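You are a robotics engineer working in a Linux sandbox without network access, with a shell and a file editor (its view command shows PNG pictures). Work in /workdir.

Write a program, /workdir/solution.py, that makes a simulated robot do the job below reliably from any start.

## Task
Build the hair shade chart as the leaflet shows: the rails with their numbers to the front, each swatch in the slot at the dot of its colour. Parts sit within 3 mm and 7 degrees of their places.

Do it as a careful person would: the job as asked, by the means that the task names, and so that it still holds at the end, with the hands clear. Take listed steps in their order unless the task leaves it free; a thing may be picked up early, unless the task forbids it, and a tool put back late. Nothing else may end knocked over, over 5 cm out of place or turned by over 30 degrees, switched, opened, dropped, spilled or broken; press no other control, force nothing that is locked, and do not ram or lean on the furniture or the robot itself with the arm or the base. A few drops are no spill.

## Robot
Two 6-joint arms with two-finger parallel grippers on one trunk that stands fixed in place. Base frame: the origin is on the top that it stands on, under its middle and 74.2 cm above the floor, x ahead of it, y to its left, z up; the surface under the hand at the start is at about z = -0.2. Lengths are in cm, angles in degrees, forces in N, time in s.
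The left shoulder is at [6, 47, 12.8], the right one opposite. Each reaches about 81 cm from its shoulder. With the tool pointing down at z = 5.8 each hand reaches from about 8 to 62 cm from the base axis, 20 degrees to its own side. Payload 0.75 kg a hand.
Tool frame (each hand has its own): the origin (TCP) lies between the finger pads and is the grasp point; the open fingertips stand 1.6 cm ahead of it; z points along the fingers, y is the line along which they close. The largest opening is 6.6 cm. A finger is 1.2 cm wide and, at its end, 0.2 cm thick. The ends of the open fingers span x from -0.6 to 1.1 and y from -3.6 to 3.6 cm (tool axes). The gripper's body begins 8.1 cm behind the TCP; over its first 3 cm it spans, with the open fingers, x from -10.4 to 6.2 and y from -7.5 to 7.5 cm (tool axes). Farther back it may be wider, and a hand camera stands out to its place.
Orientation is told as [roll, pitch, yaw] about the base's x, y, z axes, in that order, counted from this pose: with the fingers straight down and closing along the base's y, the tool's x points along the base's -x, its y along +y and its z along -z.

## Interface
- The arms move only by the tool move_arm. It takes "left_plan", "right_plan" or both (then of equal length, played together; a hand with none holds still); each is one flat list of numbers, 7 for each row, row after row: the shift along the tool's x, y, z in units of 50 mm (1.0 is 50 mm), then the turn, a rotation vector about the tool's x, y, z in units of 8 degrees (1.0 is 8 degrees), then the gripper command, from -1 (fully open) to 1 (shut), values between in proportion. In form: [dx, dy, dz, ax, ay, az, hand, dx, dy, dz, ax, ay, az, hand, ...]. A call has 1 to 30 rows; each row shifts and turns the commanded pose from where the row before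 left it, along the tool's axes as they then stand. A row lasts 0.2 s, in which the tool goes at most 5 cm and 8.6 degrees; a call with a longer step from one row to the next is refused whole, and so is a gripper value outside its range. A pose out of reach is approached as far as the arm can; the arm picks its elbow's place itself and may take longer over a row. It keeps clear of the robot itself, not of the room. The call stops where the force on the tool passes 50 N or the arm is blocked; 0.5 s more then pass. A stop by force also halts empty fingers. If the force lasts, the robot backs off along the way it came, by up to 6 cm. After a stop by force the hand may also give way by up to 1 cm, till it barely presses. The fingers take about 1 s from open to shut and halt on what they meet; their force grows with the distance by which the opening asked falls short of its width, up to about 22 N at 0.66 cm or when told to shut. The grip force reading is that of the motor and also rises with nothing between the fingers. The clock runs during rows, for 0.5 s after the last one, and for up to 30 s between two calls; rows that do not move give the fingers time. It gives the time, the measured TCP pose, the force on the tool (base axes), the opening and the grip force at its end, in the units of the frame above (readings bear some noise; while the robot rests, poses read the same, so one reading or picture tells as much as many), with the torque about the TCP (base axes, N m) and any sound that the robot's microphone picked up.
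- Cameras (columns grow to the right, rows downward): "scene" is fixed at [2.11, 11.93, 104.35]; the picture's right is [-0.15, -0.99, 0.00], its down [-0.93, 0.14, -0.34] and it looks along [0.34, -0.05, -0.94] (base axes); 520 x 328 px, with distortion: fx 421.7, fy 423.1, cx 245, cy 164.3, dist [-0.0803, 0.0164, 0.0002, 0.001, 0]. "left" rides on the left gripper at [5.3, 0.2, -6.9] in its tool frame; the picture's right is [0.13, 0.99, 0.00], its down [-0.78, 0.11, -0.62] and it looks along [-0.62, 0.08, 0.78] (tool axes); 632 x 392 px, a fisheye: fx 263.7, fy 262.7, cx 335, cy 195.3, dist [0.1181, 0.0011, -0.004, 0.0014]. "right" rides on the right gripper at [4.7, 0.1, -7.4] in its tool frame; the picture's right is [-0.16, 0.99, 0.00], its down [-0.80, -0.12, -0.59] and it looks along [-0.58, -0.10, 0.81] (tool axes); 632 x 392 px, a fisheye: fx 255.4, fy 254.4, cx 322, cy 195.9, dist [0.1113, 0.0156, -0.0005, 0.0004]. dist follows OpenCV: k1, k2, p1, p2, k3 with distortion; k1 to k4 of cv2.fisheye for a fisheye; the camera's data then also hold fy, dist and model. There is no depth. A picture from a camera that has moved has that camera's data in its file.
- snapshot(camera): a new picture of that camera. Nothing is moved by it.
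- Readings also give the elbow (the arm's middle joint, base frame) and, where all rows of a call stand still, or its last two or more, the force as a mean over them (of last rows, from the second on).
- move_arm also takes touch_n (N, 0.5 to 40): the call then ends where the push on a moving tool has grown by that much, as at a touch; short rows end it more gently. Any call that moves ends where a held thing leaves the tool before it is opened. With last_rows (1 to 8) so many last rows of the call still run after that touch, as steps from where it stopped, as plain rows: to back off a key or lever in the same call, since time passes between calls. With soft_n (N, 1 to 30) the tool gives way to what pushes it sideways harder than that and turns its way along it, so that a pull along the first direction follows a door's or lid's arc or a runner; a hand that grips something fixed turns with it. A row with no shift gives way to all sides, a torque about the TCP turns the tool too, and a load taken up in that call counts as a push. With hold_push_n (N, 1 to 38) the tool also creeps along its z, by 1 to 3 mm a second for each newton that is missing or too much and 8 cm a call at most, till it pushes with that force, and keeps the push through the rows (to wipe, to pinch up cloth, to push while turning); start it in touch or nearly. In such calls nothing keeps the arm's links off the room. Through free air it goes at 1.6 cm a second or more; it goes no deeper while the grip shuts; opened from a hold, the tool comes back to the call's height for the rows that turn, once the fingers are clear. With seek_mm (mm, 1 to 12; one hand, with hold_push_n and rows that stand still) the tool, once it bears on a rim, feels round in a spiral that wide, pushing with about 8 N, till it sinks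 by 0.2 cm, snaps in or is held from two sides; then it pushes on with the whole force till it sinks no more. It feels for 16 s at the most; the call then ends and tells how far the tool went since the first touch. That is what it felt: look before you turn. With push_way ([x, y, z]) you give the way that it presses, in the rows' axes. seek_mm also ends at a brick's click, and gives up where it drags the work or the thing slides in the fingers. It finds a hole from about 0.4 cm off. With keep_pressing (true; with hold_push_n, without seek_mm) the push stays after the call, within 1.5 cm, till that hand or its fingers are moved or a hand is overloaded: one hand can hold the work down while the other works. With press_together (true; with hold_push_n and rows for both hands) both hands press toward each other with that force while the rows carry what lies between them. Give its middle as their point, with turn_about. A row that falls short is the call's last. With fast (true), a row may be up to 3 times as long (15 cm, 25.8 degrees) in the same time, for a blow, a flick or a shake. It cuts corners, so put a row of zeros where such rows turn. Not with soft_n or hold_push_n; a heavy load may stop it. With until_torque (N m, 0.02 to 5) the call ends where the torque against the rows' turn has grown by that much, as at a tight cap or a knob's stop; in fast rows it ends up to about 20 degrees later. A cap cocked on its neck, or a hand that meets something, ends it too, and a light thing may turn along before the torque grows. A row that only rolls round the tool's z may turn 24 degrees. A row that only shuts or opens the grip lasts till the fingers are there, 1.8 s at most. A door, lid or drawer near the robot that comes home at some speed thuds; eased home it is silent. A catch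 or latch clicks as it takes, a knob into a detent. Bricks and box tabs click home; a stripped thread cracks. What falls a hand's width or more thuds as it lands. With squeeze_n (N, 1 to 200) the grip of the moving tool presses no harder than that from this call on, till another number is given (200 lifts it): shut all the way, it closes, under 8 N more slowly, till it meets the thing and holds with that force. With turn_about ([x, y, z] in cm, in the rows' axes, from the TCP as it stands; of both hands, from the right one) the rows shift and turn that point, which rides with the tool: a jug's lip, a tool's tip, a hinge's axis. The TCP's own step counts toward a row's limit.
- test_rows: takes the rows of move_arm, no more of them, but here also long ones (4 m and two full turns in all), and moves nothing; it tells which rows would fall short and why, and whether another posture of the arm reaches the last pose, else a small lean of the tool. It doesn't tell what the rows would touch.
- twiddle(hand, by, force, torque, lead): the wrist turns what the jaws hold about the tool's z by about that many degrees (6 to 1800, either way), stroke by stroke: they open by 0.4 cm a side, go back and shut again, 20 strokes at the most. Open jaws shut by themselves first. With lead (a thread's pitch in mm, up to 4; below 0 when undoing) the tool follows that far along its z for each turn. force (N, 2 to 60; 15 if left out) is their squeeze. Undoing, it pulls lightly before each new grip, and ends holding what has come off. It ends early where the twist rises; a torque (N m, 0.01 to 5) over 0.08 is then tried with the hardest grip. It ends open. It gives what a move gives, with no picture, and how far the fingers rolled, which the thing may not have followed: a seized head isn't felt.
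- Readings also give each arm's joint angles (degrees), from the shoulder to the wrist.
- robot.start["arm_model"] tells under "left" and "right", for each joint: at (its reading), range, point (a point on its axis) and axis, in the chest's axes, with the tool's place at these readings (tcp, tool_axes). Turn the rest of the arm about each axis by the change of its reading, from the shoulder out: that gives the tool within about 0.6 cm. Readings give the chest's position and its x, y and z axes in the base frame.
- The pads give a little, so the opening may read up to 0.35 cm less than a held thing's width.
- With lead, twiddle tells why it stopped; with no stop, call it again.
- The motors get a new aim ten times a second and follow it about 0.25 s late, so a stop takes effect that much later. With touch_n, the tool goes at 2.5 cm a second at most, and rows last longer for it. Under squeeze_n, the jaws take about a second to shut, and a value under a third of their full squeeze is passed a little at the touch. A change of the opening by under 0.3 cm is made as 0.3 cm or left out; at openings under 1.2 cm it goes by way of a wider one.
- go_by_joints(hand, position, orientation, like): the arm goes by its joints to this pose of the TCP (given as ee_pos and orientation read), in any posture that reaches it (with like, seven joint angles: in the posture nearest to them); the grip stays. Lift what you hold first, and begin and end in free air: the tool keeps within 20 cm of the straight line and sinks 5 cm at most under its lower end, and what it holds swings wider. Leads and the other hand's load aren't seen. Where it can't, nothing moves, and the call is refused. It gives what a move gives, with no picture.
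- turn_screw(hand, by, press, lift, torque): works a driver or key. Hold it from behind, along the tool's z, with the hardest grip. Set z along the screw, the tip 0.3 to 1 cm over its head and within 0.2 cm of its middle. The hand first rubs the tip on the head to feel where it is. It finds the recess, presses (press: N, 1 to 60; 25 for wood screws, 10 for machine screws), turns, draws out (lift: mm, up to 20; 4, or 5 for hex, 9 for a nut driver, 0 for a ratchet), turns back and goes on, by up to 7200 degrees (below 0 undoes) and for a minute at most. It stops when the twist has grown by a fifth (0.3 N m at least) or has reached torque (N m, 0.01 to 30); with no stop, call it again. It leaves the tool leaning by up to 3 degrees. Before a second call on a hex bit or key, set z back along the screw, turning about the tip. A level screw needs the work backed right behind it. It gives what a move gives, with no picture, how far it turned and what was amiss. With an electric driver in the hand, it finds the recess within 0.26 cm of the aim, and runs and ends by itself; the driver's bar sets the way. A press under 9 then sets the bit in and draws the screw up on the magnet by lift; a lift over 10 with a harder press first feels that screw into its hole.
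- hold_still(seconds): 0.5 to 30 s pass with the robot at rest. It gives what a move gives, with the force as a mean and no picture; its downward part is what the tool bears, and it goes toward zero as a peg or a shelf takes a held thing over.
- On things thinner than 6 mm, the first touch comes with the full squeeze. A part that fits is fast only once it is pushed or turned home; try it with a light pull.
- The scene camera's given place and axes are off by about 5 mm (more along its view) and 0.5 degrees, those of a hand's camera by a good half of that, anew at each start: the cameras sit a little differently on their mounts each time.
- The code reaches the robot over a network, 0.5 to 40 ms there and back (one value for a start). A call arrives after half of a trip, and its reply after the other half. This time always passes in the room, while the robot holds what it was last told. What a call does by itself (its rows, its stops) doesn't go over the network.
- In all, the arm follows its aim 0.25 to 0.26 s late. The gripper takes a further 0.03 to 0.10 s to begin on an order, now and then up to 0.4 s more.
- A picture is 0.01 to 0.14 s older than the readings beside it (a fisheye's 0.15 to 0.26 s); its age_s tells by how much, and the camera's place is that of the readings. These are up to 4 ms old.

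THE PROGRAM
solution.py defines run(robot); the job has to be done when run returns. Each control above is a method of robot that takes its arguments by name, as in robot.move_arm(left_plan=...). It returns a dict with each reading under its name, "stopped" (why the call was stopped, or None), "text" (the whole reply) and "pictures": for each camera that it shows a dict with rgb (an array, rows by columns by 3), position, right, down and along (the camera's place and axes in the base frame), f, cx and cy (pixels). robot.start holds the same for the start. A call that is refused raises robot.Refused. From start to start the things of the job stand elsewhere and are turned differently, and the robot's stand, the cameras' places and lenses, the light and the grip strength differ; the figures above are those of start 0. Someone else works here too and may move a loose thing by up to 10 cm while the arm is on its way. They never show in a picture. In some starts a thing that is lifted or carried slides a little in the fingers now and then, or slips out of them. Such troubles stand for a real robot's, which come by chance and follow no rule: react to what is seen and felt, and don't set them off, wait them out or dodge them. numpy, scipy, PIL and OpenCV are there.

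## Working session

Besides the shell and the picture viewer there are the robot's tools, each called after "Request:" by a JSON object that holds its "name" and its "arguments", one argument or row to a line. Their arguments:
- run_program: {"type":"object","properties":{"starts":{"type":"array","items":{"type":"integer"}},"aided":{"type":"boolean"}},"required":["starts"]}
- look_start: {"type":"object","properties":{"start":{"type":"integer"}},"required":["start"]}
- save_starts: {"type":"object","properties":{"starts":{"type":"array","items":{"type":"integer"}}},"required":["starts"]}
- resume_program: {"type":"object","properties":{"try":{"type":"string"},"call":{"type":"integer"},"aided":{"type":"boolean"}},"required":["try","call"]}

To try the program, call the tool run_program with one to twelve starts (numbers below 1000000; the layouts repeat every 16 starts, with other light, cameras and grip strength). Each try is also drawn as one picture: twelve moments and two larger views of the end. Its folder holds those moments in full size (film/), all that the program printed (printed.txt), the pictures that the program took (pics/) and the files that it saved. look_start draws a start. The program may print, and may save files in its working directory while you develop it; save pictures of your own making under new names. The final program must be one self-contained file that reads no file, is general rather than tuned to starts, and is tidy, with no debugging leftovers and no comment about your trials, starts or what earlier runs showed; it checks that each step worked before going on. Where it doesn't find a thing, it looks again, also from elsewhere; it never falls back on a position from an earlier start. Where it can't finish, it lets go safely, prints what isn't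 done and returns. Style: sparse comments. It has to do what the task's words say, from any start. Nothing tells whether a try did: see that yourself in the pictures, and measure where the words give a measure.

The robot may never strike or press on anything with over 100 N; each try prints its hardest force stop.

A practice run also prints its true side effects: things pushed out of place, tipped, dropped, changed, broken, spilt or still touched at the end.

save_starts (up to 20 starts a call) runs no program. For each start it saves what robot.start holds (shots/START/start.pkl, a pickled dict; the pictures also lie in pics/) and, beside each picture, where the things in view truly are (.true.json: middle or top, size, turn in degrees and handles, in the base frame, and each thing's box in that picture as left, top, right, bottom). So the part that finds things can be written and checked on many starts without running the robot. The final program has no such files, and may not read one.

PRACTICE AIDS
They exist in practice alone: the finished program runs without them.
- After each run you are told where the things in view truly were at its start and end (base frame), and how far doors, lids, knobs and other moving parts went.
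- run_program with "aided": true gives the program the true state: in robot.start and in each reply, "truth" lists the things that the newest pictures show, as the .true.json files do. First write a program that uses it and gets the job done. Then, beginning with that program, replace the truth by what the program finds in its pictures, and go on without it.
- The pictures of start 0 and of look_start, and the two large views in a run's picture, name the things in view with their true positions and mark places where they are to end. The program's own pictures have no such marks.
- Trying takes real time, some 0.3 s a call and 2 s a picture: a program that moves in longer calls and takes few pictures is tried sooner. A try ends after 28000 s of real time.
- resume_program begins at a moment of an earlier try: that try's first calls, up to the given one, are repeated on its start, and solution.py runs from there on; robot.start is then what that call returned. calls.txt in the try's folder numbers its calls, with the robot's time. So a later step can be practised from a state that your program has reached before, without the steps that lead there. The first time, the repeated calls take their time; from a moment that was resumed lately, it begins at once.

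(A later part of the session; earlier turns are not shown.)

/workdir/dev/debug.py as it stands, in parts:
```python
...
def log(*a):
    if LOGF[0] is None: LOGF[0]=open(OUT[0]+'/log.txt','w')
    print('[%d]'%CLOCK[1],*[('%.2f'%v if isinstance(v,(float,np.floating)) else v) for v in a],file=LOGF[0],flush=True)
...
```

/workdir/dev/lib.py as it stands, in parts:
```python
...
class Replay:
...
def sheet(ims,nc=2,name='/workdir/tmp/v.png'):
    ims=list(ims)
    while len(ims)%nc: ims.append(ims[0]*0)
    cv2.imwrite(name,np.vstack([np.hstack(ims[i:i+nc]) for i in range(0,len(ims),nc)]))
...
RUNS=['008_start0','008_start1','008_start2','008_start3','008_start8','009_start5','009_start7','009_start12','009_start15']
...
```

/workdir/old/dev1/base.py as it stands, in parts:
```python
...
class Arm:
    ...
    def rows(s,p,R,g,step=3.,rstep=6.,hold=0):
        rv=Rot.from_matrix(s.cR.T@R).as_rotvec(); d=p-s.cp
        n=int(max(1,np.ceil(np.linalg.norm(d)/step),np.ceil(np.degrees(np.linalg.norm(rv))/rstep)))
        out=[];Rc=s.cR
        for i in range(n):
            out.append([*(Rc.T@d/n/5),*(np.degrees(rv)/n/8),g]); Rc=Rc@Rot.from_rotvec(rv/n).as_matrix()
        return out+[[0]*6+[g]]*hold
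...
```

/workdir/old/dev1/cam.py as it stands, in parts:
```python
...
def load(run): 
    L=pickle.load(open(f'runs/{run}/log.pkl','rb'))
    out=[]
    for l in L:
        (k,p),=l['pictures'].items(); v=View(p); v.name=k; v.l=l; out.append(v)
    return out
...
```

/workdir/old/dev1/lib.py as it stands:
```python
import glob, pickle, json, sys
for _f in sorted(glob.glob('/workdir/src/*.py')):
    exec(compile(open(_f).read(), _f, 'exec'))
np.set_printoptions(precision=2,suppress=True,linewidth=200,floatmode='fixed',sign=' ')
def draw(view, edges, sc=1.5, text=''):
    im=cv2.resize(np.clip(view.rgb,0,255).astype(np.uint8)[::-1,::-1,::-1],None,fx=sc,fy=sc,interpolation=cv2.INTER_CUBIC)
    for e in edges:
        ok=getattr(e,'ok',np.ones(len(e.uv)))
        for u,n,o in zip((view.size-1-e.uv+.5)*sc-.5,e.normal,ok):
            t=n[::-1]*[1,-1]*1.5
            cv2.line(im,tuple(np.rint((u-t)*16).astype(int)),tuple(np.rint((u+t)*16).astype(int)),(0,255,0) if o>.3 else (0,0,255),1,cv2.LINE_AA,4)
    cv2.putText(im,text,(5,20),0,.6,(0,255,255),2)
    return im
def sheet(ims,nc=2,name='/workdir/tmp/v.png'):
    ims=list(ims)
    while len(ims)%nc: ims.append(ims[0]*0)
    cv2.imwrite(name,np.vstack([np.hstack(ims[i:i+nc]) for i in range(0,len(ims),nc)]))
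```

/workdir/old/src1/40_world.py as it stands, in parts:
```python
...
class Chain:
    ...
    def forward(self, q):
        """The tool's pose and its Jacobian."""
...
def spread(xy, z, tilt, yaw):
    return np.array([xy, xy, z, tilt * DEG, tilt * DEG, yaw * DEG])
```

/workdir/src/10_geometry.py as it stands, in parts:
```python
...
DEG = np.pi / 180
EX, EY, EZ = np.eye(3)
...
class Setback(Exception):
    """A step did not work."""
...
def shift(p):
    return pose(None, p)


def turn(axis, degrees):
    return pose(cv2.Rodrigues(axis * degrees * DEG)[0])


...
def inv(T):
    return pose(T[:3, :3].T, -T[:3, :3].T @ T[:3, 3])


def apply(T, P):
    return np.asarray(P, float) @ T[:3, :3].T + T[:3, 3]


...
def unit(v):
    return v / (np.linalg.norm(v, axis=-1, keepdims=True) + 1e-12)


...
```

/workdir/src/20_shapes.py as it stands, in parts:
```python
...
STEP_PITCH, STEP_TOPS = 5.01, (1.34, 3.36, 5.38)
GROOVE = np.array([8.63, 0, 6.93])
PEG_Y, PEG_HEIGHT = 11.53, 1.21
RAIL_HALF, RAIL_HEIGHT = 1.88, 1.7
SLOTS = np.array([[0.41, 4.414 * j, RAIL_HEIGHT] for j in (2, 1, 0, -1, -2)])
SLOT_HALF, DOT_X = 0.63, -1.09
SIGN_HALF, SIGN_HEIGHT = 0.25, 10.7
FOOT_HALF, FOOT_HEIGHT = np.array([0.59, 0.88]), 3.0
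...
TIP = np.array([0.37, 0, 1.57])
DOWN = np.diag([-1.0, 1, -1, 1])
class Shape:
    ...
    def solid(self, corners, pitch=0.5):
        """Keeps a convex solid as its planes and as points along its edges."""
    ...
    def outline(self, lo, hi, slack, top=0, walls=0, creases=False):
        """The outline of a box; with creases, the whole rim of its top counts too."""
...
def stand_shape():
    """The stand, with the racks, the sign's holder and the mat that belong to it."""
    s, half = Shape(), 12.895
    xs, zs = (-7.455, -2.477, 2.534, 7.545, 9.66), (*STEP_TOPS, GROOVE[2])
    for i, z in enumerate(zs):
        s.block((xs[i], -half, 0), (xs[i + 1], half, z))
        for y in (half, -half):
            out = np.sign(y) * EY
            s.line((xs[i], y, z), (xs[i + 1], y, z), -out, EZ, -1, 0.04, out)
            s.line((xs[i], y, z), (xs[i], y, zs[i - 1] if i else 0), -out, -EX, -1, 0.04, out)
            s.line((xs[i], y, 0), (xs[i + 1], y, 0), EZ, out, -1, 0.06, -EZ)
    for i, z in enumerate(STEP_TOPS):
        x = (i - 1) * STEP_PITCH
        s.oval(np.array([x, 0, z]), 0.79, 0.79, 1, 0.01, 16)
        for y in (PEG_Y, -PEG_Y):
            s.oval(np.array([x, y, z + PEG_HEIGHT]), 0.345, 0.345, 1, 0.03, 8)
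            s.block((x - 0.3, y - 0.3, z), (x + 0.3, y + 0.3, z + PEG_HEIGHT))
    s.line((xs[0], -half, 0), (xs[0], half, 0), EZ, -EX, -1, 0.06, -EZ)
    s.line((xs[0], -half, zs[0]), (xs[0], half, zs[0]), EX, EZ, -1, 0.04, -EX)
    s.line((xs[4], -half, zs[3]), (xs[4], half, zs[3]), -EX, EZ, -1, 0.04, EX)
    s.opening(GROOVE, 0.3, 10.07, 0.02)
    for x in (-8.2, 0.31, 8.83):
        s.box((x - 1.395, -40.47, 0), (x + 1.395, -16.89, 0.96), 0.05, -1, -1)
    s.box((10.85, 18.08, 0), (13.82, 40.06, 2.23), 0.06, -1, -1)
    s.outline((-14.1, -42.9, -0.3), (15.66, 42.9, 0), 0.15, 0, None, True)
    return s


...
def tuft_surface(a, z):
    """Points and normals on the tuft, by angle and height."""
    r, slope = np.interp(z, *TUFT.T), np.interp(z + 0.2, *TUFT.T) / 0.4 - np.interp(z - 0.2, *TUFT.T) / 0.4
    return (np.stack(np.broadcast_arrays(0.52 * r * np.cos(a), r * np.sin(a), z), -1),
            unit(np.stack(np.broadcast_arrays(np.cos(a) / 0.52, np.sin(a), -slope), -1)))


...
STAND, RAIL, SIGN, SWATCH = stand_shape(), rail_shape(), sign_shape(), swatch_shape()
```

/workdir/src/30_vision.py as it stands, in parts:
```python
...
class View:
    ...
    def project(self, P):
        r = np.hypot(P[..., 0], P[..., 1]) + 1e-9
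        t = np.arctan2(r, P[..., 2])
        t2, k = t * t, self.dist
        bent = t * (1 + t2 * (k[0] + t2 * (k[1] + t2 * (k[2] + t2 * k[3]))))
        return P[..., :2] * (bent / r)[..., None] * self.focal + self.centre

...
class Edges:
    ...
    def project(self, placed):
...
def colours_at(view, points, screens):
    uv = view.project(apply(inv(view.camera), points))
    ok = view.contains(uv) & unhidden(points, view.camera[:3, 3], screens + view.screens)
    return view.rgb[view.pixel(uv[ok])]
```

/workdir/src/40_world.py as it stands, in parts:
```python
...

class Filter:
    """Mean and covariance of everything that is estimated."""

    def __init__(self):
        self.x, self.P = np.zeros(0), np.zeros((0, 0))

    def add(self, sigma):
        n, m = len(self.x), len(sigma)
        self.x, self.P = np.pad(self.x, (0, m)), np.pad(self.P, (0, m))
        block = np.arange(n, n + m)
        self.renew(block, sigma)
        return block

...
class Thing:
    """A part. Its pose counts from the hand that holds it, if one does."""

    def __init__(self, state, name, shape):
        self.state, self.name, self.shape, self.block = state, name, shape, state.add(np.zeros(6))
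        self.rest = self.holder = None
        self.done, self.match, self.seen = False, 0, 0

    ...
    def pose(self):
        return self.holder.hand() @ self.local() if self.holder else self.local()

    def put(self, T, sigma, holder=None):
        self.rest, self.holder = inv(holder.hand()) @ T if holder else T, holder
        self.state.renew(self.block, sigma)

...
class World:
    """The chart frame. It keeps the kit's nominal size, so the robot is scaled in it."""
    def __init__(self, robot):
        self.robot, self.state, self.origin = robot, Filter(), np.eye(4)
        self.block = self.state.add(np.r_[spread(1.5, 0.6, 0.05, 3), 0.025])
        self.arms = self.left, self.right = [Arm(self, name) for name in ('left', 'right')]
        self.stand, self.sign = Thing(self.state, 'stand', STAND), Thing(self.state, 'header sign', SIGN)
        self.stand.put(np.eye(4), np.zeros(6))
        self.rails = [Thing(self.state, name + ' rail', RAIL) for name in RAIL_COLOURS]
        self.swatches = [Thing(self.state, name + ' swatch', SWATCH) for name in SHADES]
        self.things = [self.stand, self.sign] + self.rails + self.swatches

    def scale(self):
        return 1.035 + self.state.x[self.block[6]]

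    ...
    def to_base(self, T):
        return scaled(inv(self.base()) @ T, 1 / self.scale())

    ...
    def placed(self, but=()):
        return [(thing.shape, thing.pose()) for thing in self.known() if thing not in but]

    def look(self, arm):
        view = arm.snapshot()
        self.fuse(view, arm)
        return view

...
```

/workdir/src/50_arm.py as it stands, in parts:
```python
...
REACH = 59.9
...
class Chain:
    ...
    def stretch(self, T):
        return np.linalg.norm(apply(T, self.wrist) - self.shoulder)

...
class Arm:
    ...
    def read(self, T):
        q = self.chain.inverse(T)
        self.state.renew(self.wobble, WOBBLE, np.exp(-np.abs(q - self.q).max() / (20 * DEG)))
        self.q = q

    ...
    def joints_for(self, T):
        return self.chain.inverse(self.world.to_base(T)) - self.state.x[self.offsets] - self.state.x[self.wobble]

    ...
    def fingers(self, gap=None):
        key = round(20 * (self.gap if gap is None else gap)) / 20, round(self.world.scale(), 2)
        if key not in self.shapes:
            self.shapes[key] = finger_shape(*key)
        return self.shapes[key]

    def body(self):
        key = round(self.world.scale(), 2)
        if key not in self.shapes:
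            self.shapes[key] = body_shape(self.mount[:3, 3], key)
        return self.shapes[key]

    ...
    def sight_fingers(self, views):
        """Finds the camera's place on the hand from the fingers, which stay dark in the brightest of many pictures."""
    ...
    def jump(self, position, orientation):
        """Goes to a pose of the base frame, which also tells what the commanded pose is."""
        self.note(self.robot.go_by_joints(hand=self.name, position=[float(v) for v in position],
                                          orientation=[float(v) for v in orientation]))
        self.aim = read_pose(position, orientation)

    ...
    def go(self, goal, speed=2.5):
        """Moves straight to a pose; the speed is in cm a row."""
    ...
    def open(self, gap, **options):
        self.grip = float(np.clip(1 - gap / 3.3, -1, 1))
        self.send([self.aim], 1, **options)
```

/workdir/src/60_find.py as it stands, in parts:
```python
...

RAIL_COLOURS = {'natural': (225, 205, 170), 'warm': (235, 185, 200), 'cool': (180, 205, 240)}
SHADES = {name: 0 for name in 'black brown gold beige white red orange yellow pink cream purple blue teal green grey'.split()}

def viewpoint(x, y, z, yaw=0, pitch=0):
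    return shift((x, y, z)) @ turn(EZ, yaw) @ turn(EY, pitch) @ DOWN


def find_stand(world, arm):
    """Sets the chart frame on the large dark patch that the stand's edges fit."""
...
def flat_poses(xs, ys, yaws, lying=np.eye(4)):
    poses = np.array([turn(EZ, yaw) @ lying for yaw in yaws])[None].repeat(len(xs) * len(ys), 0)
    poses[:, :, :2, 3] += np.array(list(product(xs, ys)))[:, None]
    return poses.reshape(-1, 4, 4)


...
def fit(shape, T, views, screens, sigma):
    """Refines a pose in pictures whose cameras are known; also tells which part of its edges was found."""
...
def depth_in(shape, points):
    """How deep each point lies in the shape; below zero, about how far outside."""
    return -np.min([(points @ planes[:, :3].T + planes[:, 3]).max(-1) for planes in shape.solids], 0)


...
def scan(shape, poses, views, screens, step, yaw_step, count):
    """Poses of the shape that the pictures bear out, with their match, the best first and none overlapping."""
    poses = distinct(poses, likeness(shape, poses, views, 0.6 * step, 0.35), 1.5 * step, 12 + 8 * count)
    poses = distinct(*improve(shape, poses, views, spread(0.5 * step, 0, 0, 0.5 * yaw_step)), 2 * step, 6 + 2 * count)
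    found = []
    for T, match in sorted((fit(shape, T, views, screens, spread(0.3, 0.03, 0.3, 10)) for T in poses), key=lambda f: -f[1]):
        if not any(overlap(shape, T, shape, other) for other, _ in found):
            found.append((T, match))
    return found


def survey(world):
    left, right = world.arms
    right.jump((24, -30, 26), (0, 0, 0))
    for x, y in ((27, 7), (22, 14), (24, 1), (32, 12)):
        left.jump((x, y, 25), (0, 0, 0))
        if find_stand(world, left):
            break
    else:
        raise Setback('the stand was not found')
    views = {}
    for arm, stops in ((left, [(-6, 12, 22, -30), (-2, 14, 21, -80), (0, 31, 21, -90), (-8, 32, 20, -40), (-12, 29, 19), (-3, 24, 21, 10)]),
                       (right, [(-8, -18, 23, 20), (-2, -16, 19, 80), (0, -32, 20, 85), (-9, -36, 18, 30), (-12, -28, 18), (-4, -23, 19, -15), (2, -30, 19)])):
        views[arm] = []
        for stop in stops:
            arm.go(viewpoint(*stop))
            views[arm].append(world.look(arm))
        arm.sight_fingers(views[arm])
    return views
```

View /workdir/tmp/v.png

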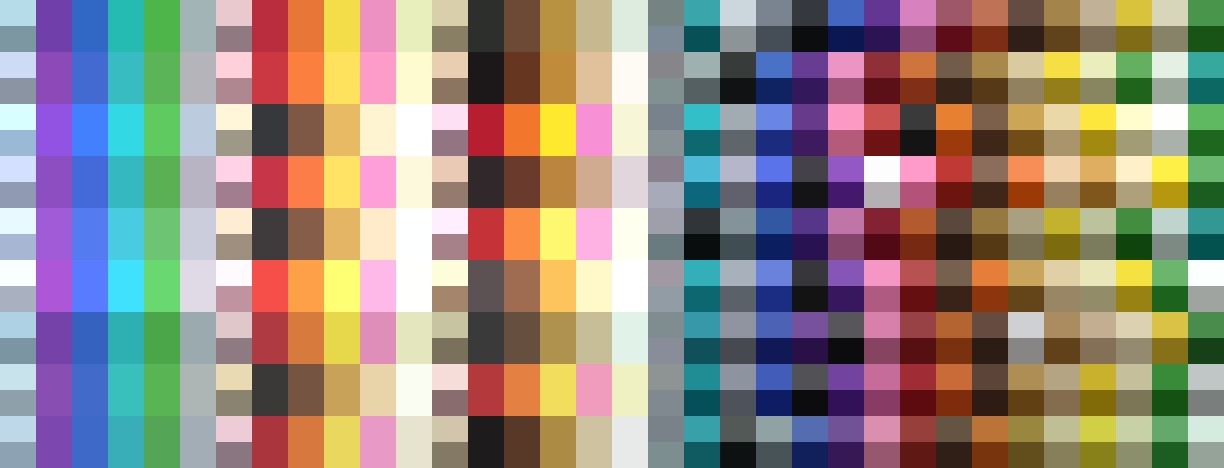

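```bash
cd /workdir && cat > dev/t3.py <<'E'
import pickle,numpy as np
from scipy.optimize import linear_sum_assignment as lsa
np.set_printoptions(precision=2,suppress=True,linewidth=200)
out=pickle.load(open('tmp/col.pkl','rb'))
names='black brown gold beige white red orange yellow pink cream purple blue teal green grey'.split()
def feat(c):
    l=np.log(c/c.mean(0)+0.15); m=l.mean(1,keepdims=True)
    return np.c_[l-m,0.6*m]
r=out['009_start15'][0]; pal=np.vstack([r[2][2],r[1][2],r[0][2]])
def assign(c,pal):
    D=((feat(pal)[:,None]-feat(c))**2).sum(2); i,j=lsa(D); base=D[i,j].sum(); m=[]
    for k in range(15):
        E=D.copy(); E[k,j[k]]=99; a,b=lsa(E); m.append(E[a,b].sum()-base)
    return j,base,np.array(m)
for kind in ('dots','side'):
  p=pal
  for it in range(3):
    acc=[]
    for run,(rails,matL,sw,mat) in out.items():
        c=np.vstack([x[2] for x in rails]) if kind=='dots' else np.array([s[1] for s in sw])
        j,b,m=assign(c,p); acc.append((c/c.mean(0))[j])
        if it==2 or (it==0 and kind=='side'): print(kind,it,run,'%.3f'%b,[(names[k],round(float(m[k]),3)) for k in np.argsort(m)[:3]], c.mean(0)/(matL if kind=='dots' else mat))
    p=np.mean(acc,0)
  print({n:tuple(int(v) for v in c) for n,c in zip(names,p*([165,140,125] if kind=='dots' else [82,65,56]))})
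  f=np.array([feat(a) for a in acc]); print(f.std(0).T); print(f.mean(0).T)
E
python3 dev/t3.py
```

```text
dots 2 008_start0 0.094 [('white', 0.03), ('cream', 0.03), ('beige', 0.035)] [1.31 1.11 0.97]
dots 2 008_start1 0.129 [('white', 0.025), ('cream', 0.025), ('beige', 0.041)] [1.27 1.11 0.97]
dots 2 008_start2 0.343 [('beige', 0.007), ('cream', 0.007), ('white', 0.021)] [1.47 1.25 1.09]
dots 2 008_start3 0.053 [('white', 0.018), ('cream', 0.018), ('grey', 0.03)] [1.24 1.12 0.98]
dots 2 008_start8 0.077 [('white', 0.01), ('cream', 0.01), ('beige', 0.028)] [1.17 1.06 0.94]
dots 2 009_start5 0.126 [('white', 0.001), ('cream', 0.001), ('grey', 0.022)] [1.22 1.17 1.03]
dots 2 009_start7 0.049 [('beige', 0.028), ('cream', 0.028), ('white', 0.029)] [1.19 1.02 0.9 ]
dots 2 009_start12 0.044 [('beige', 0.023), ('cream', 0.023), ('white', 0.027)] [1.19 1.04 0.93]
dots 2 009_start15 0.074 [('white', 0.017), ('cream', 0.017), ('beige', 0.032)] [1.27 1.08 0.96]
{'black': (51, 44, 44), 'brown': (112, 70, 50), 'gold': (197, 143, 70), 'beige': (220, 188, 149), 'white': (235, 222, 211), 'red': (188, 49, 55), 'orange': (232, 117, 55), 'yellow': (241, 209, 78), 'pink': (238, 143, 181), 'cream': (238, 222, 187), 'purple': (134, 69, 168), 'blue': (65, 101, 191), 'teal': (53, 176, 177), 'green': (88, 168, 78), 'grey': (176, 171, 173)}
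[[0.03 0.06 0.03 0.02 0.01 0.06 0.05 0.07 0.03 0.02 0.03 0.06 0.07 0.02 0.02]
 [0.02 0.01 0.02 0.01 0.01 0.07 0.03 0.06 0.04 0.02 0.02 0.03 0.04 0.04 0.01]
 [0.01 0.05 0.05 0.01 0.01 0.05 0.06 0.13 0.02 0.03 0.03 0.03 0.03 0.03 0.01]
 [0.12 0.07 0.04 0.03 0.03 0.06 0.03 0.04 0.02 0.02 0.02 0.02 0.02 0.02 0.01]]
[[-0.04  0.22  0.26  0.03 -0.08  0.58  0.47  0.24  0.1  -0.04 -0.01 -0.53 -0.77 -0.27 -0.12]
 [-0.02 -0.03  0.13  0.04  0.01 -0.38  0.02  0.26 -0.21  0.05 -0.41 -0.06  0.33  0.41  0.  ]
 [ 0.05 -0.19 -0.38 -0.07  0.07 -0.2  -0.5  -0.5   0.11 -0.01  0.42  0.59  0.44 -0.14  0.11]
 [-0.46 -0.24  0.02  0.22  0.32 -0.19 -0.02  0.14  0.22  0.3  -0.01 -0.05  0.01 -0.06  0.19]]
side 0 008_start0 1.626 [('beige', 0.028), ('cream', 0.028), ('white', 0.041)] [0.65 0.49 0.42]
side 0 008_start1 1.260 [('beige', 0.009), ('cream', 0.009), ('white', 0.044)] [0.68 0.54 0.47]
side 0 008_start2 1.835 [('beige', 0.017), ('cream', 0.017), ('white', 0.042)] [0.75 0.59 0.49]
side 0 008_start3 2.460 [('beige', 0.037), ('cream', 0.037), ('white', 0.042)] [0.63 0.5  0.41]
side 0 008_start8 2.466 [('beige', 0.022), ('cream', 0.022), ('white', 0.039)] [0.69 0.53 0.46]
side 0 009_start5 1.638 [('beige', 0.012), ('cream', 0.012), ('white', 0.044)] [0.65 0.52 0.44]
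side 0 009_start7 1.068 [('white', 0.031), ('cream', 0.031), ('beige', 0.034)] [0.59 0.47 0.39]
side 0 009_start12 2.921 [('beige', 0.022), ('cream', 0.022), ('white', 0.045)] [0.62 0.47 0.4 ]
side 0 009_start15 1.029 [('beige', 0.027), ('cream', 0.027), ('white', 0.038)] [0.68 0.55 0.45]
side 2 008_start0 0.127 [('beige', 0.022), ('cream', 0.022), ('white', 0.12)] [0.65 0.49 0.42]
side 2 008_start1 0.145 [('beige', 0.011), ('cream', 0.011), ('white', 0.13)] [0.68 0.54 0.47]
side 2 008_start2 0.076 [('beige', 0.015), ('cream', 0.015), ('white', 0.124)] [0.75 0.59 0.49]
side 2 008_start3 0.292 [('beige', 0.027), ('cream', 0.027), ('white', 0.122)] [0.63 0.5  0.41]
side 2 008_start8 0.257 [('beige', 0.018), ('cream', 0.018), ('white', 0.112)] [0.69 0.53 0.46]
side 2 009_start5 0.045 [('beige', 0.012), ('cream', 0.012), ('white', 0.13)] [0.65 0.52 0.44]
side 2 009_start7 0.133 [('beige', 0.025), ('cream', 0.025), ('white', 0.088)] [0.59 0.47 0.39]
side 2 009_start12 0.241 [('beige', 0.02), ('cream', 0.02), ('white', 0.131)] [0.62 0.47 0.4 ]
side 2 009_start15 0.157 [('beige', 0.021), ('cream', 0.021), ('white', 0.11)] [0.68 0.55 0.45]
{'black': (13, 13, 14), 'brown': (48, 28, 19), 'gold': (93, 60, 20), 'beige': (131, 107, 77), 'white': (139, 134, 128), 'red': (89, 13, 16), 'orange': (124, 43, 12), 'yellow': (134, 106, 16), 'pink': (145, 68, 97), 'cream': (134, 120, 89), 'purple': (48, 18, 75), 'blue': (16, 28, 87), 'teal': (10, 79, 83), 'green': (23, 75, 21), 'grey': (74, 75, 79)}
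[[0.03 0.02 0.03 0.01 0.01 0.05 0.06 0.07 0.02 0.01 0.02 0.07 0.11 0.04 0.01]
 [0.02 0.02 0.03 0.01 0.01 0.12 0.08 0.07 0.03 0.01 0.04 0.04 0.07 0.07 0.01]
 [0.02 0.02 0.05 0.01 0.01 0.11 0.14 0.14 0.02 0.02 0.04 0.04 0.05 0.08 0.01]
 [0.04 0.02 0.04 0.02 0.02 0.03 0.04 0.04 0.02 0.03 0.03 0.06 0.04 0.05 0.03]]
[[-0.13  0.21  0.37  0.04 -0.15  0.77  0.74  0.48  0.16 -0.03 -0.06 -0.71 -1.15 -0.44 -0.2 ]
 [-0.   -0.03  0.18  0.06  0.03 -0.49  0.03  0.48 -0.31  0.08 -0.59 -0.18  0.49  0.67  0.01]
 [ 0.13 -0.18 -0.55 -0.1   0.12 -0.28 -0.77 -0.95  0.14 -0.06  0.64  0.89  0.66 -0.24  0.19]
 [-0.61 -0.31 -0.07  0.31  0.46 -0.33 -0.14  0.07  0.29  0.37 -0.15 -0.21 -0.1  -0.24  0.16]]
```

```bash
cd /workdir && cat >> dev/t3.py <<'E'
print('-----')
for run,(rails,matL,sw,mat) in out.items():
    c=np.array([s[1] for s in sw]); j,b,m=assign(c,p)
    B,C,W=sw[j[3]],sw[j[9]],sw[j[4]]
    d=np.vstack([x[2] for x in rails]); k,_,_=assign(d,pal)
    print(run,'side',np.log(C[1]/B[1]),'top',np.log(C[2]/B[2]),'dots',np.log(d[k[9]]/d[k[3]]),B[0][:2,3],C[0][:2,3])
E
python3 dev/t3.py | sed -n '/-----/,$p'
```

```text
-----
008_start0 side [0.07 0.18 0.19] top [0.11 0.18 0.21] dots [0.15 0.25 0.27] [ -8.23 -23.84] [  2.43 -27.77]
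008_start1 side [-0.06  0.03  0.03] top [0.07 0.15 0.17] dots [0.13 0.26 0.29] [ -8.24 -23.88] [  0.34 -19.04]
008_start2 side [-0.04  0.05  0.08] top [0.08 0.15 0.2 ] dots [-0.03  0.01  0.03] [ -8.23 -23.85] [  8.83 -23.88]
008_start3 side [0.13 0.22 0.27] top [0.05 0.13 0.16] dots [0.19 0.38 0.42] [ -8.22 -23.86] [  8.81 -33.5 ]
008_start8 side [0.02 0.11 0.14] top [0.11 0.19 0.19] dots [0.   0.08 0.17] [ -8.24 -23.85] [  6.67 -27.92]
009_start5 side [-0.04  0.04  0.05] top [0.03 0.11 0.12] dots [0.   0.03 0.23] [ -8.22 -23.84] [  0.32 -33.49]
009_start7 side [0.12 0.21 0.24] top [0.12 0.19 0.19] dots [0.13 0.19 0.23] [ -8.22 -23.87] [  0.3 -28.7]
009_start12 side [-0.05  0.07  0.1 ] top [0.09 0.15 0.17] dots [0.03 0.13 0.14] [ -8.24 -23.85] [  0.3 -33.5]
009_start15 side [0.04 0.12 0.18] top [0.04 0.09 0.11] dots [0.11 0.16 0.25] [ -8.24 -23.86] [  8.8  -38.32]
```

```bash
cd /workdir && export OMP_NUM_THREADS=1 && cat > dev/t4.py <<'E'
exec(open('/workdir/dev/lib.py').read())
ims=[]
for run in ['008_start0','008_start3','009_start5']:
    LOGF[0]=io.StringIO()
    rep=Replay(run); w=World(rep); views=survey(w)
    print([ (n,list(r['pictures'])) for n,k,r in rep.tape[3:6]])
    for v in (views[w.left][0],views[w.right][1]):
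        im=draw(v,[],1.4)
        for y in (-20,-10,0,10,20):
          for lean,c in ((20,(255,0,0)),):
            P=np.array([(17+z*np.tan(lean*DEG),y,z) for z in np.arange(0,31,2.5)])
            for u in (v.size-1-v.project(apply(inv(v.camera),P)))*1.4: cv2.circle(im,tuple(u.astype(int)),2,c,-1)
        ims.append(im)
sheet(ims,2)
E
python3 dev/t4.py
```

```text
[('snapshot', ['left']), ('move_arm', []), ('snapshot', ['left'])]
[('snapshot', ['left']), ('move_arm', []), ('snapshot', ['left'])]
[('snapshot', ['left']), ('move_arm', []), ('snapshot', ['left'])]
```

View /workdir/tmp/v.png

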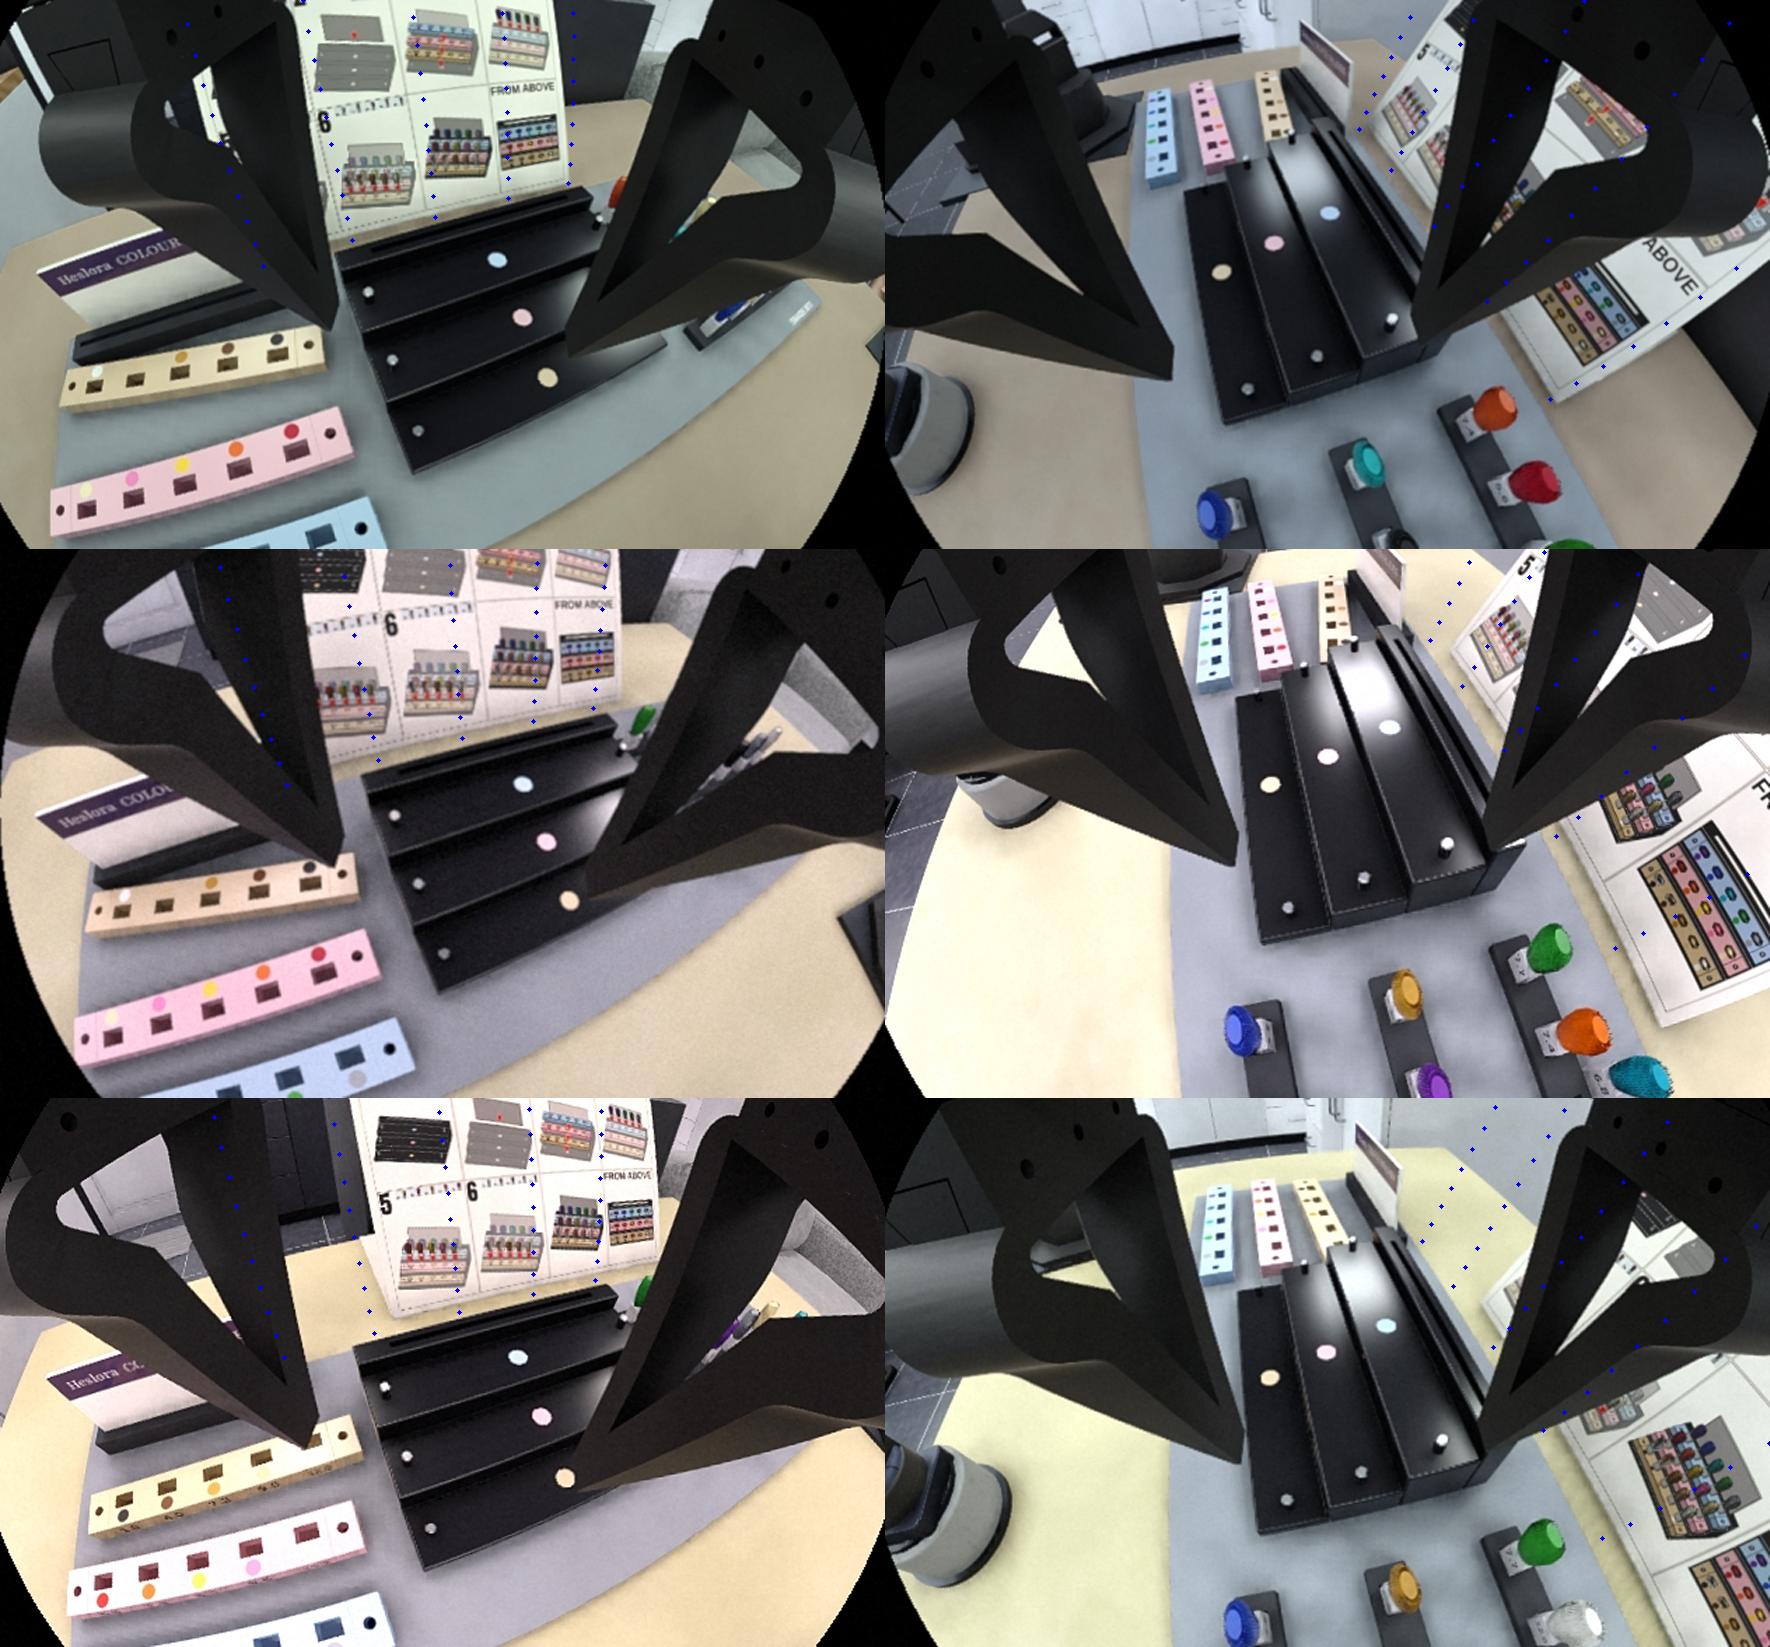

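```bash
cd /workdir && export OMP_NUM_THREADS=1 && python3 - <<'E'
s=open('src/60_find.py').read()
a=s.index("RAIL_COLOURS ="); b=s.index("def viewpoint")
s=s[:a]+'''# Colour of each shade's dot and of its tuft, by rail from the front to the back.
SHADES = {
    'natural': {'black': ((51, 44, 44), (13, 13, 14)), 'brown': ((112, 70, 50), (48, 28, 19)),
                'gold': ((197, 143, 70), (93, 60, 20)), 'beige': ((220, 188, 149), (131, 107, 77)),
                'white': ((235, 222, 211), (139, 134, 128))},
    'warm': {'red': ((188, 49, 55), (89, 13, 16)), 'orange': ((232, 117, 55), (124, 43, 12)),
             'yellow': ((241, 209, 78), (134, 106, 16)), 'pink': ((238, 143, 181), (145, 68, 97)),
             'cream': ((238, 222, 187), (134, 120, 89))},
    'cool': {'purple': ((134, 69, 168), (48, 18, 75)), 'blue': ((65, 101, 191), (16, 28, 87)),
             'teal': ((53, 176, 177), (10, 79, 83)), 'green': ((88, 168, 78), (23, 75, 21)),
             'grey': ((176, 171, 173), (74, 75, 79))}}
DOT_COLOURS, TUFT_COLOURS = np.array([c for rail in SHADES.values() for c in rail.values()]).transpose(1, 0, 2)


'''+s[b:]
a=s.index("def survey")
s=s[:a]+'''def colour_costs(known, seen):
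    """How unlike each known colour is to each seen one, whatever the exposure and the colour cast."""
    def features(colours):
        logs = np.log(colours / colours.mean(0) + 0.15)
        return logs - 0.8 * logs.mean(1, keepdims=True)
    return ((features(known)[:, None] - features(np.array(seen))) ** 2).sum(2)


def colour_of(T, points, normals, views, screens):
    samples = []
    for view in views:
        shown = (unit(apply(inv(T), view.camera[:3, 3]) - points) * normals).sum(1) > 0.35
        samples.extend(colours_at(view, apply(T, points[shown]), screens))
    return np.median(samples, 0) if samples else np.full(3, 100.0)


def find_sign(world, views):
    poses = flat_poses(np.arange(0, 24), np.arange(18, 40), np.arange(-24, 25, 4))
    T, match = scan(SIGN, np.vstack([poses, poses @ turn(EZ, 180)]), views, world.placed(), 1, 4, 1)[0]
    if match > 0.6:
        world.sign.put(T, RESTING)
    return match > 0.6


def find_rails(world, views):
    """Finds the rails, tells them apart by their dots and gives each swatch the slot at its dot."""
    poses = flat_poses(np.arange(-18, 14), np.arange(20, 39), np.arange(-24, 25, 4))
    found = scan(RAIL, np.vstack([poses, poses @ turn(EZ, 180)]), views, world.placed(), 1, 4, 3)
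    found = [T for T, match in found[:3] if match > 0.6]
    if len(found) < 3:
        return False
    patch = np.array([(DOT_X + x, y, RAIL_HEIGHT) for x, y in product((-0.15, 0.15), repeat=2)])
    dots = [colour_of(T, patch + slot * EY, EZ, views, world.placed()) for T in found for slot in SLOTS]
    costs = colour_costs(DOT_COLOURS, dots).reshape(3, 5, 3, 5).transpose(0, 2, 1, 3)
    for i, j in zip(*linear_sum_assignment([[c[linear_sum_assignment(c)].sum() for c in row] for row in costs])):
        world.rails[i].put(found[j], RESTING)
        for swatch, slot in zip(world.rows[i], linear_sum_assignment(costs[i, j])[1]):
            swatch.seat = SLOTS[slot] - SLOT_DEPTH * EZ
    return True


def find_swatches(world, views):
    poses = flat_poses(np.arange(-15, 17, 0.6), np.arange(-46, -13, 0.6), (0,))
    found = [T for T, match in scan(SWATCH, poses, views, world.placed(), 0.6, 30, 15)[:15] if match > 0.5]
    if len(found) < 15:
        return False
    surface = [v.reshape(-1, 3) for v in tuft_surface(np.arange(24)[:, None] * np.pi / 12, np.linspace(4.2, 6.6, 5))]
    tufts = [colour_of(T, *surface, views, [(SWATCH, other) for other in found]) for T in found]
    for swatch, j in zip(world.swatches, linear_sum_assignment(colour_costs(TUFT_COLOURS, tufts))[1]):
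        swatch.put(found[j], RESTING)
    return True


def tour(world, arm, stops):
    views = []
    for stop in stops:
        arm.go(viewpoint(*stop))
        views.append(world.look(arm))
    return views


def survey(world):
    """Finds everything and, on the way, the errors of both arms."""
    left, right = world.arms
    right.jump((24, -30, 26), (0, 0, 0))
    for x, y in ((27, 7), (22, 14), (24, 1), (32, 12)):
        left.jump((x, y, 25), (0, 0, 0))
        if find_stand(world, left):
            break
    else:
        raise Setback('the stand was not found')
    for arm, finders, stops in (
            (left, (find_sign, find_rails), [(-6, 12, 22, -30), (-2, 14, 21, -80), (0, 31, 21, -90), (-8, 32, 20, -40),
                                             (-12, 29, 19), (-3, 24, 21, 10)]),
            (right, (find_swatches,), [(-8, -18, 23, 20), (-2, -16, 19, 80), (0, -32, 20, 85), (-9, -36, 18, 30),
                                       (-12, -28, 18), (-4, -23, 19, -15), (2, -30, 19)])):
        views = tour(world, arm, stops)
        arm.sight_fingers(views)
        views = views[2:]
        more = [(x, y * arm.side, 18, -yaw * arm.side) for x, y, yaw in
                ((3, 34, 50), (-9, 22, -20), (-14, 33, 15), (5, 23, 10), (-5, 38, 70), (-5, 29, 0))]
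        for finder in finders:
            while not finder(world, views):
                if not more:
                    raise Setback(f'not all the parts on the {arm.name} were found')
                views += tour(world, arm, [more.pop(), more.pop()])
'''
s=s.replace("""    for T, match in sorted((fit(shape, T, views, screens, spread(0.3, 0.03, 0.3, 10)) for T in poses), key=lambda f: -f[1]):
""","""    for T, match in sorted((fit(shape, T, views, screens, 3 * RESTING) for T in poses), key=lambda f: -f[1]):
""")
open('src/60_find.py','w').write(s)

s=open('src/40_world.py').read()
s=s.replace('''class Filter:''','''RESTING = spread(0.12, 0.01, 0.1, 3)


class Filter:''')
s=s.replace('''    def __init__(self, state, name, shape):
        self.state, self.name, self.shape, self.block = state, name, shape, state.add(np.zeros(6))
''','''    def __init__(self, state, name, shape, parent=None, seat=None):
        self.state, self.name, self.shape, self.block = state, name, shape, state.add(np.zeros(6))
        self.parent, self.seat = parent, seat
''')
s=s.replace('''    def put(self, T''','''    def home(self):
        return self.parent.pose() @ shift(self.seat)

    def put(self, T''')
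a=s.index("        self.stand, self.sign ="); b=s.index("        self.things =")
s=s[:a]+'''        self.stand = Thing(self.state, 'stand', STAND)
        self.stand.put(np.eye(4), np.zeros(6))
        self.sign = Thing(self.state, 'header sign', SIGN, self.stand, GROOVE - GROOVE_DEPTH * EZ)
        self.rails = [Thing(self.state, name + ' rail', RAIL, self.stand, ((i - 1) * STEP_PITCH, 0, STEP_TOPS[i]))
                      for i, name in enumerate(SHADES)]
        self.rows = [[Thing(self.state, name + ' swatch', SWATCH, rail) for name in shades]
                     for rail, shades in zip(self.rails, SHADES.values())]
        self.swatches = sum(self.rows, [])
'''+s[b:]
open('src/40_world.py','w').write(s)
s=open('src/20_shapes.py').read()
s=s.replace("GROOVE = np.array([8.63, 0, 6.93])","GROOVE, GROOVE_DEPTH = np.array([8.63, 0, 6.93]), 1.35")
s=s.replace("SLOT_HALF, DOT_X = 0.63, -1.09","SLOT_HALF, SLOT_DEPTH, DOT_X = 0.63, 1.35, -1.09")
s=s.replace('''    s.outline((-14.1''','''    s.solid([(x + 0.33 * z, y, z) for x, y, z in product((17, 19), (-30, 20), (0, 36))], 4)
    s.outline((-14.1''').replace("the racks, the sign's holder and the mat that belong to it","the racks, the sign's holder, the room that the leaflet takes and the mat")
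open('src/20_shapes.py','w').write(s)
E
cat > src/70_plan.py <<'E'


# ---------------------------------------------------------------- choosing how to take hold

class Hold:
    """A way to hold a part: the fingers close along its x axis and lean along its y axis, away from their arm.

    The camera rides on the arm's side if camera is 1, and on the other one if it is -1.
    """

    def __init__(self, point, width, spare, lean, camera, cost):
        self.point, self.width, self.spare = np.array(point, float), width, spare
        self.lean, self.camera, self.cost = lean, camera, cost

    def hand(self, arm, T):
        return (T @ shift(self.point) @ turn(EX, -arm.side * self.lean) @ turn(EZ, -90 * arm.side * self.camera) @ DOWN
                @ shift(-TIP * arm.world.scale()))


def holds_for(shape):
    if shape is SIGN:
        return [Hold((0, y, SIGN_HEIGHT - 2), 2 * SIGN_HALF, 2.0, lean, camera, abs(lean - 5) / 15 + y / 3 - camera / 2)
                for y, lean, camera in product((0, 2, 4, 6), (0, 10, 18, 25, 32, 40), (1, -1))]
    if shape is RAIL:
        wall = SLOTS[0, 0] - SLOT_HALF + RAIL_HALF
        ways = list(product((0, 4.414), (0, 6, 12, 20), (1, -1)))
        return ([Hold((0, y, 0.7), 2 * RAIL_HALF, 0.8, lean, camera, lean / 15 + y / 3 - camera / 2)
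                 for y, lean, camera in ways]
                + [Hold((wall / 2 - RAIL_HALF, y - lean / 90, 0.85 + lean / 70), wall, 0.6, lean, camera,
                        1 + lean / 10 + y / 3 - camera / 2) for y, lean, camera in ways])
    return [Hold((0, 0, z), 2 * FOOT_HALF[0], spare, lean, camera, abs(lean - 10) / 20 + z / 2 - spare - camera)
            for z, spare, lean, camera in product((2.1, 4.6), (1.0, 0.6), (-10, 0, 10, 18, 25, 32, 40), (1, -1))]


def distance(a, A, b, B):
    """About how far two shapes are apart."""
    return -max(depth_in(b, apply(inv(B) @ A, np.vstack(a.frames))).max(),
                depth_in(a, apply(inv(A) @ B, np.vstack(b.frames))).max())


def clearance(arm, hand, gap, obstacles):
    near = [(shape, T) for shape, T in obstacles if shape is not SWATCH or np.linalg.norm((T - hand)[:2, 3]) < 16]
    return min(min(distance(arm.fingers(gap), hand, *o), distance(arm.body(), hand, *o) - 0.1) for o in near)


def reaches(arm, hand):
    q = arm.joints_for(hand)
    return (arm.chain.stretch(arm.chain.forward(q)) < REACH and abs(q[5]) < 168 * DEG and 15 * DEG < q[4] < 122 * DEG
            and abs(q[3]) < 100 * DEG)
E
cat > dev/t5.py <<'E'
exec(open('/workdir/dev/lib.py').read())
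for run in RUNS:
    LOGF[0]=io.StringIO()
    rep=Replay(run); w=World(rep); survey(w)
    tr=[t for n,k,r in rep.tape for t in (r.get('truth') or [])]
    errs=[]
    for t in w.things[1:]:
        h={SIGN:5.35,RAIL:.88,SWATCH:3.54}[t.shape]
        p=w.to_base(t.pose()@shift(h*EZ))[:3,3]
        e=min((np.array(x['centre'])-p for x in tr),key=np.linalg.norm)
        if np.linalg.norm(e)<1.5: errs.append(e)
    print(run,len(errs),np.mean(errs,0),np.std(errs,0),''.join(str(round(2-s.seat[1]/4.414)) for s in w.swatches))
    save(w,'/workdir/tmp/w_%s.pkl'%run)
E
cat >> dev/debug.py <<'E'
def save(w,name):
    pickle.dump(dict(x=w.state.x,P=w.state.P,origin=w.origin,things=[(t.rest,t.seat,t.done,t.holder and t.holder.name) for t in w.things],
        arms=[{k:getattr(a,k) for k in ('q','aim','grip','trim','mount','gap')}|{'ch':a.chain.__dict__} for a in w.arms]),open(name,'wb'))
def load(w,name):
    d=pickle.load(open(name,'rb')); w.state.x,w.state.P,w.origin=d['x'],d['P'],d['origin']
    for t,(t.rest,t.seat,t.done,h) in zip(w.things,d['things']): t.holder=h and getattr(w,h)
    for a,v in zip(w.arms,d['arms']): a.chain.__dict__.update(v.pop('ch')); a.__dict__.update(v)
    return w
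E
python3 dev/t5.py
```

```text
008_start0 17 [ 0.12 -0.36 -0.04] [ 0.24  0.14  0.03] 012340123401234
008_start1 17 [ 0.06 -0.21  0.35] [ 0.20  0.14  0.03] 012340123401234
008_start2 16 [-0.22 -0.30 -0.14] [ 0.20  0.11  0.02] 012340123401234
008_start3 16 [-0.87 -0.25  0.31] [ 0.12  0.09  0.01] 012340123401234
008_start8 16 [ 0.05 -0.01 -0.07] [ 0.17  0.06  0.03] 012340123401234
009_start5 16 [ 0.18 -0.06  0.22] [ 0.20  0.19  0.04] 012340123401234
009_start7 16 [ 0.43 -0.14  0.36] [ 0.12  0.11  0.01] 012340123401234
009_start12 16 [ 0.17 -0.19  0.05] [ 0.16  0.08  0.03] 012340123401234
009_start15 16 [ 0.25  0.05 -0.19] [ 0.10  0.10  0.02] 012340123401234/workdir/src/40_world.py:135: RuntimeWarning: invalid value encountered in sqrt
  return np.sqrt(np.einsum('nij,jk,nik->n', e.flow, A @ state.P @ A.T, e.flow).mean())
```

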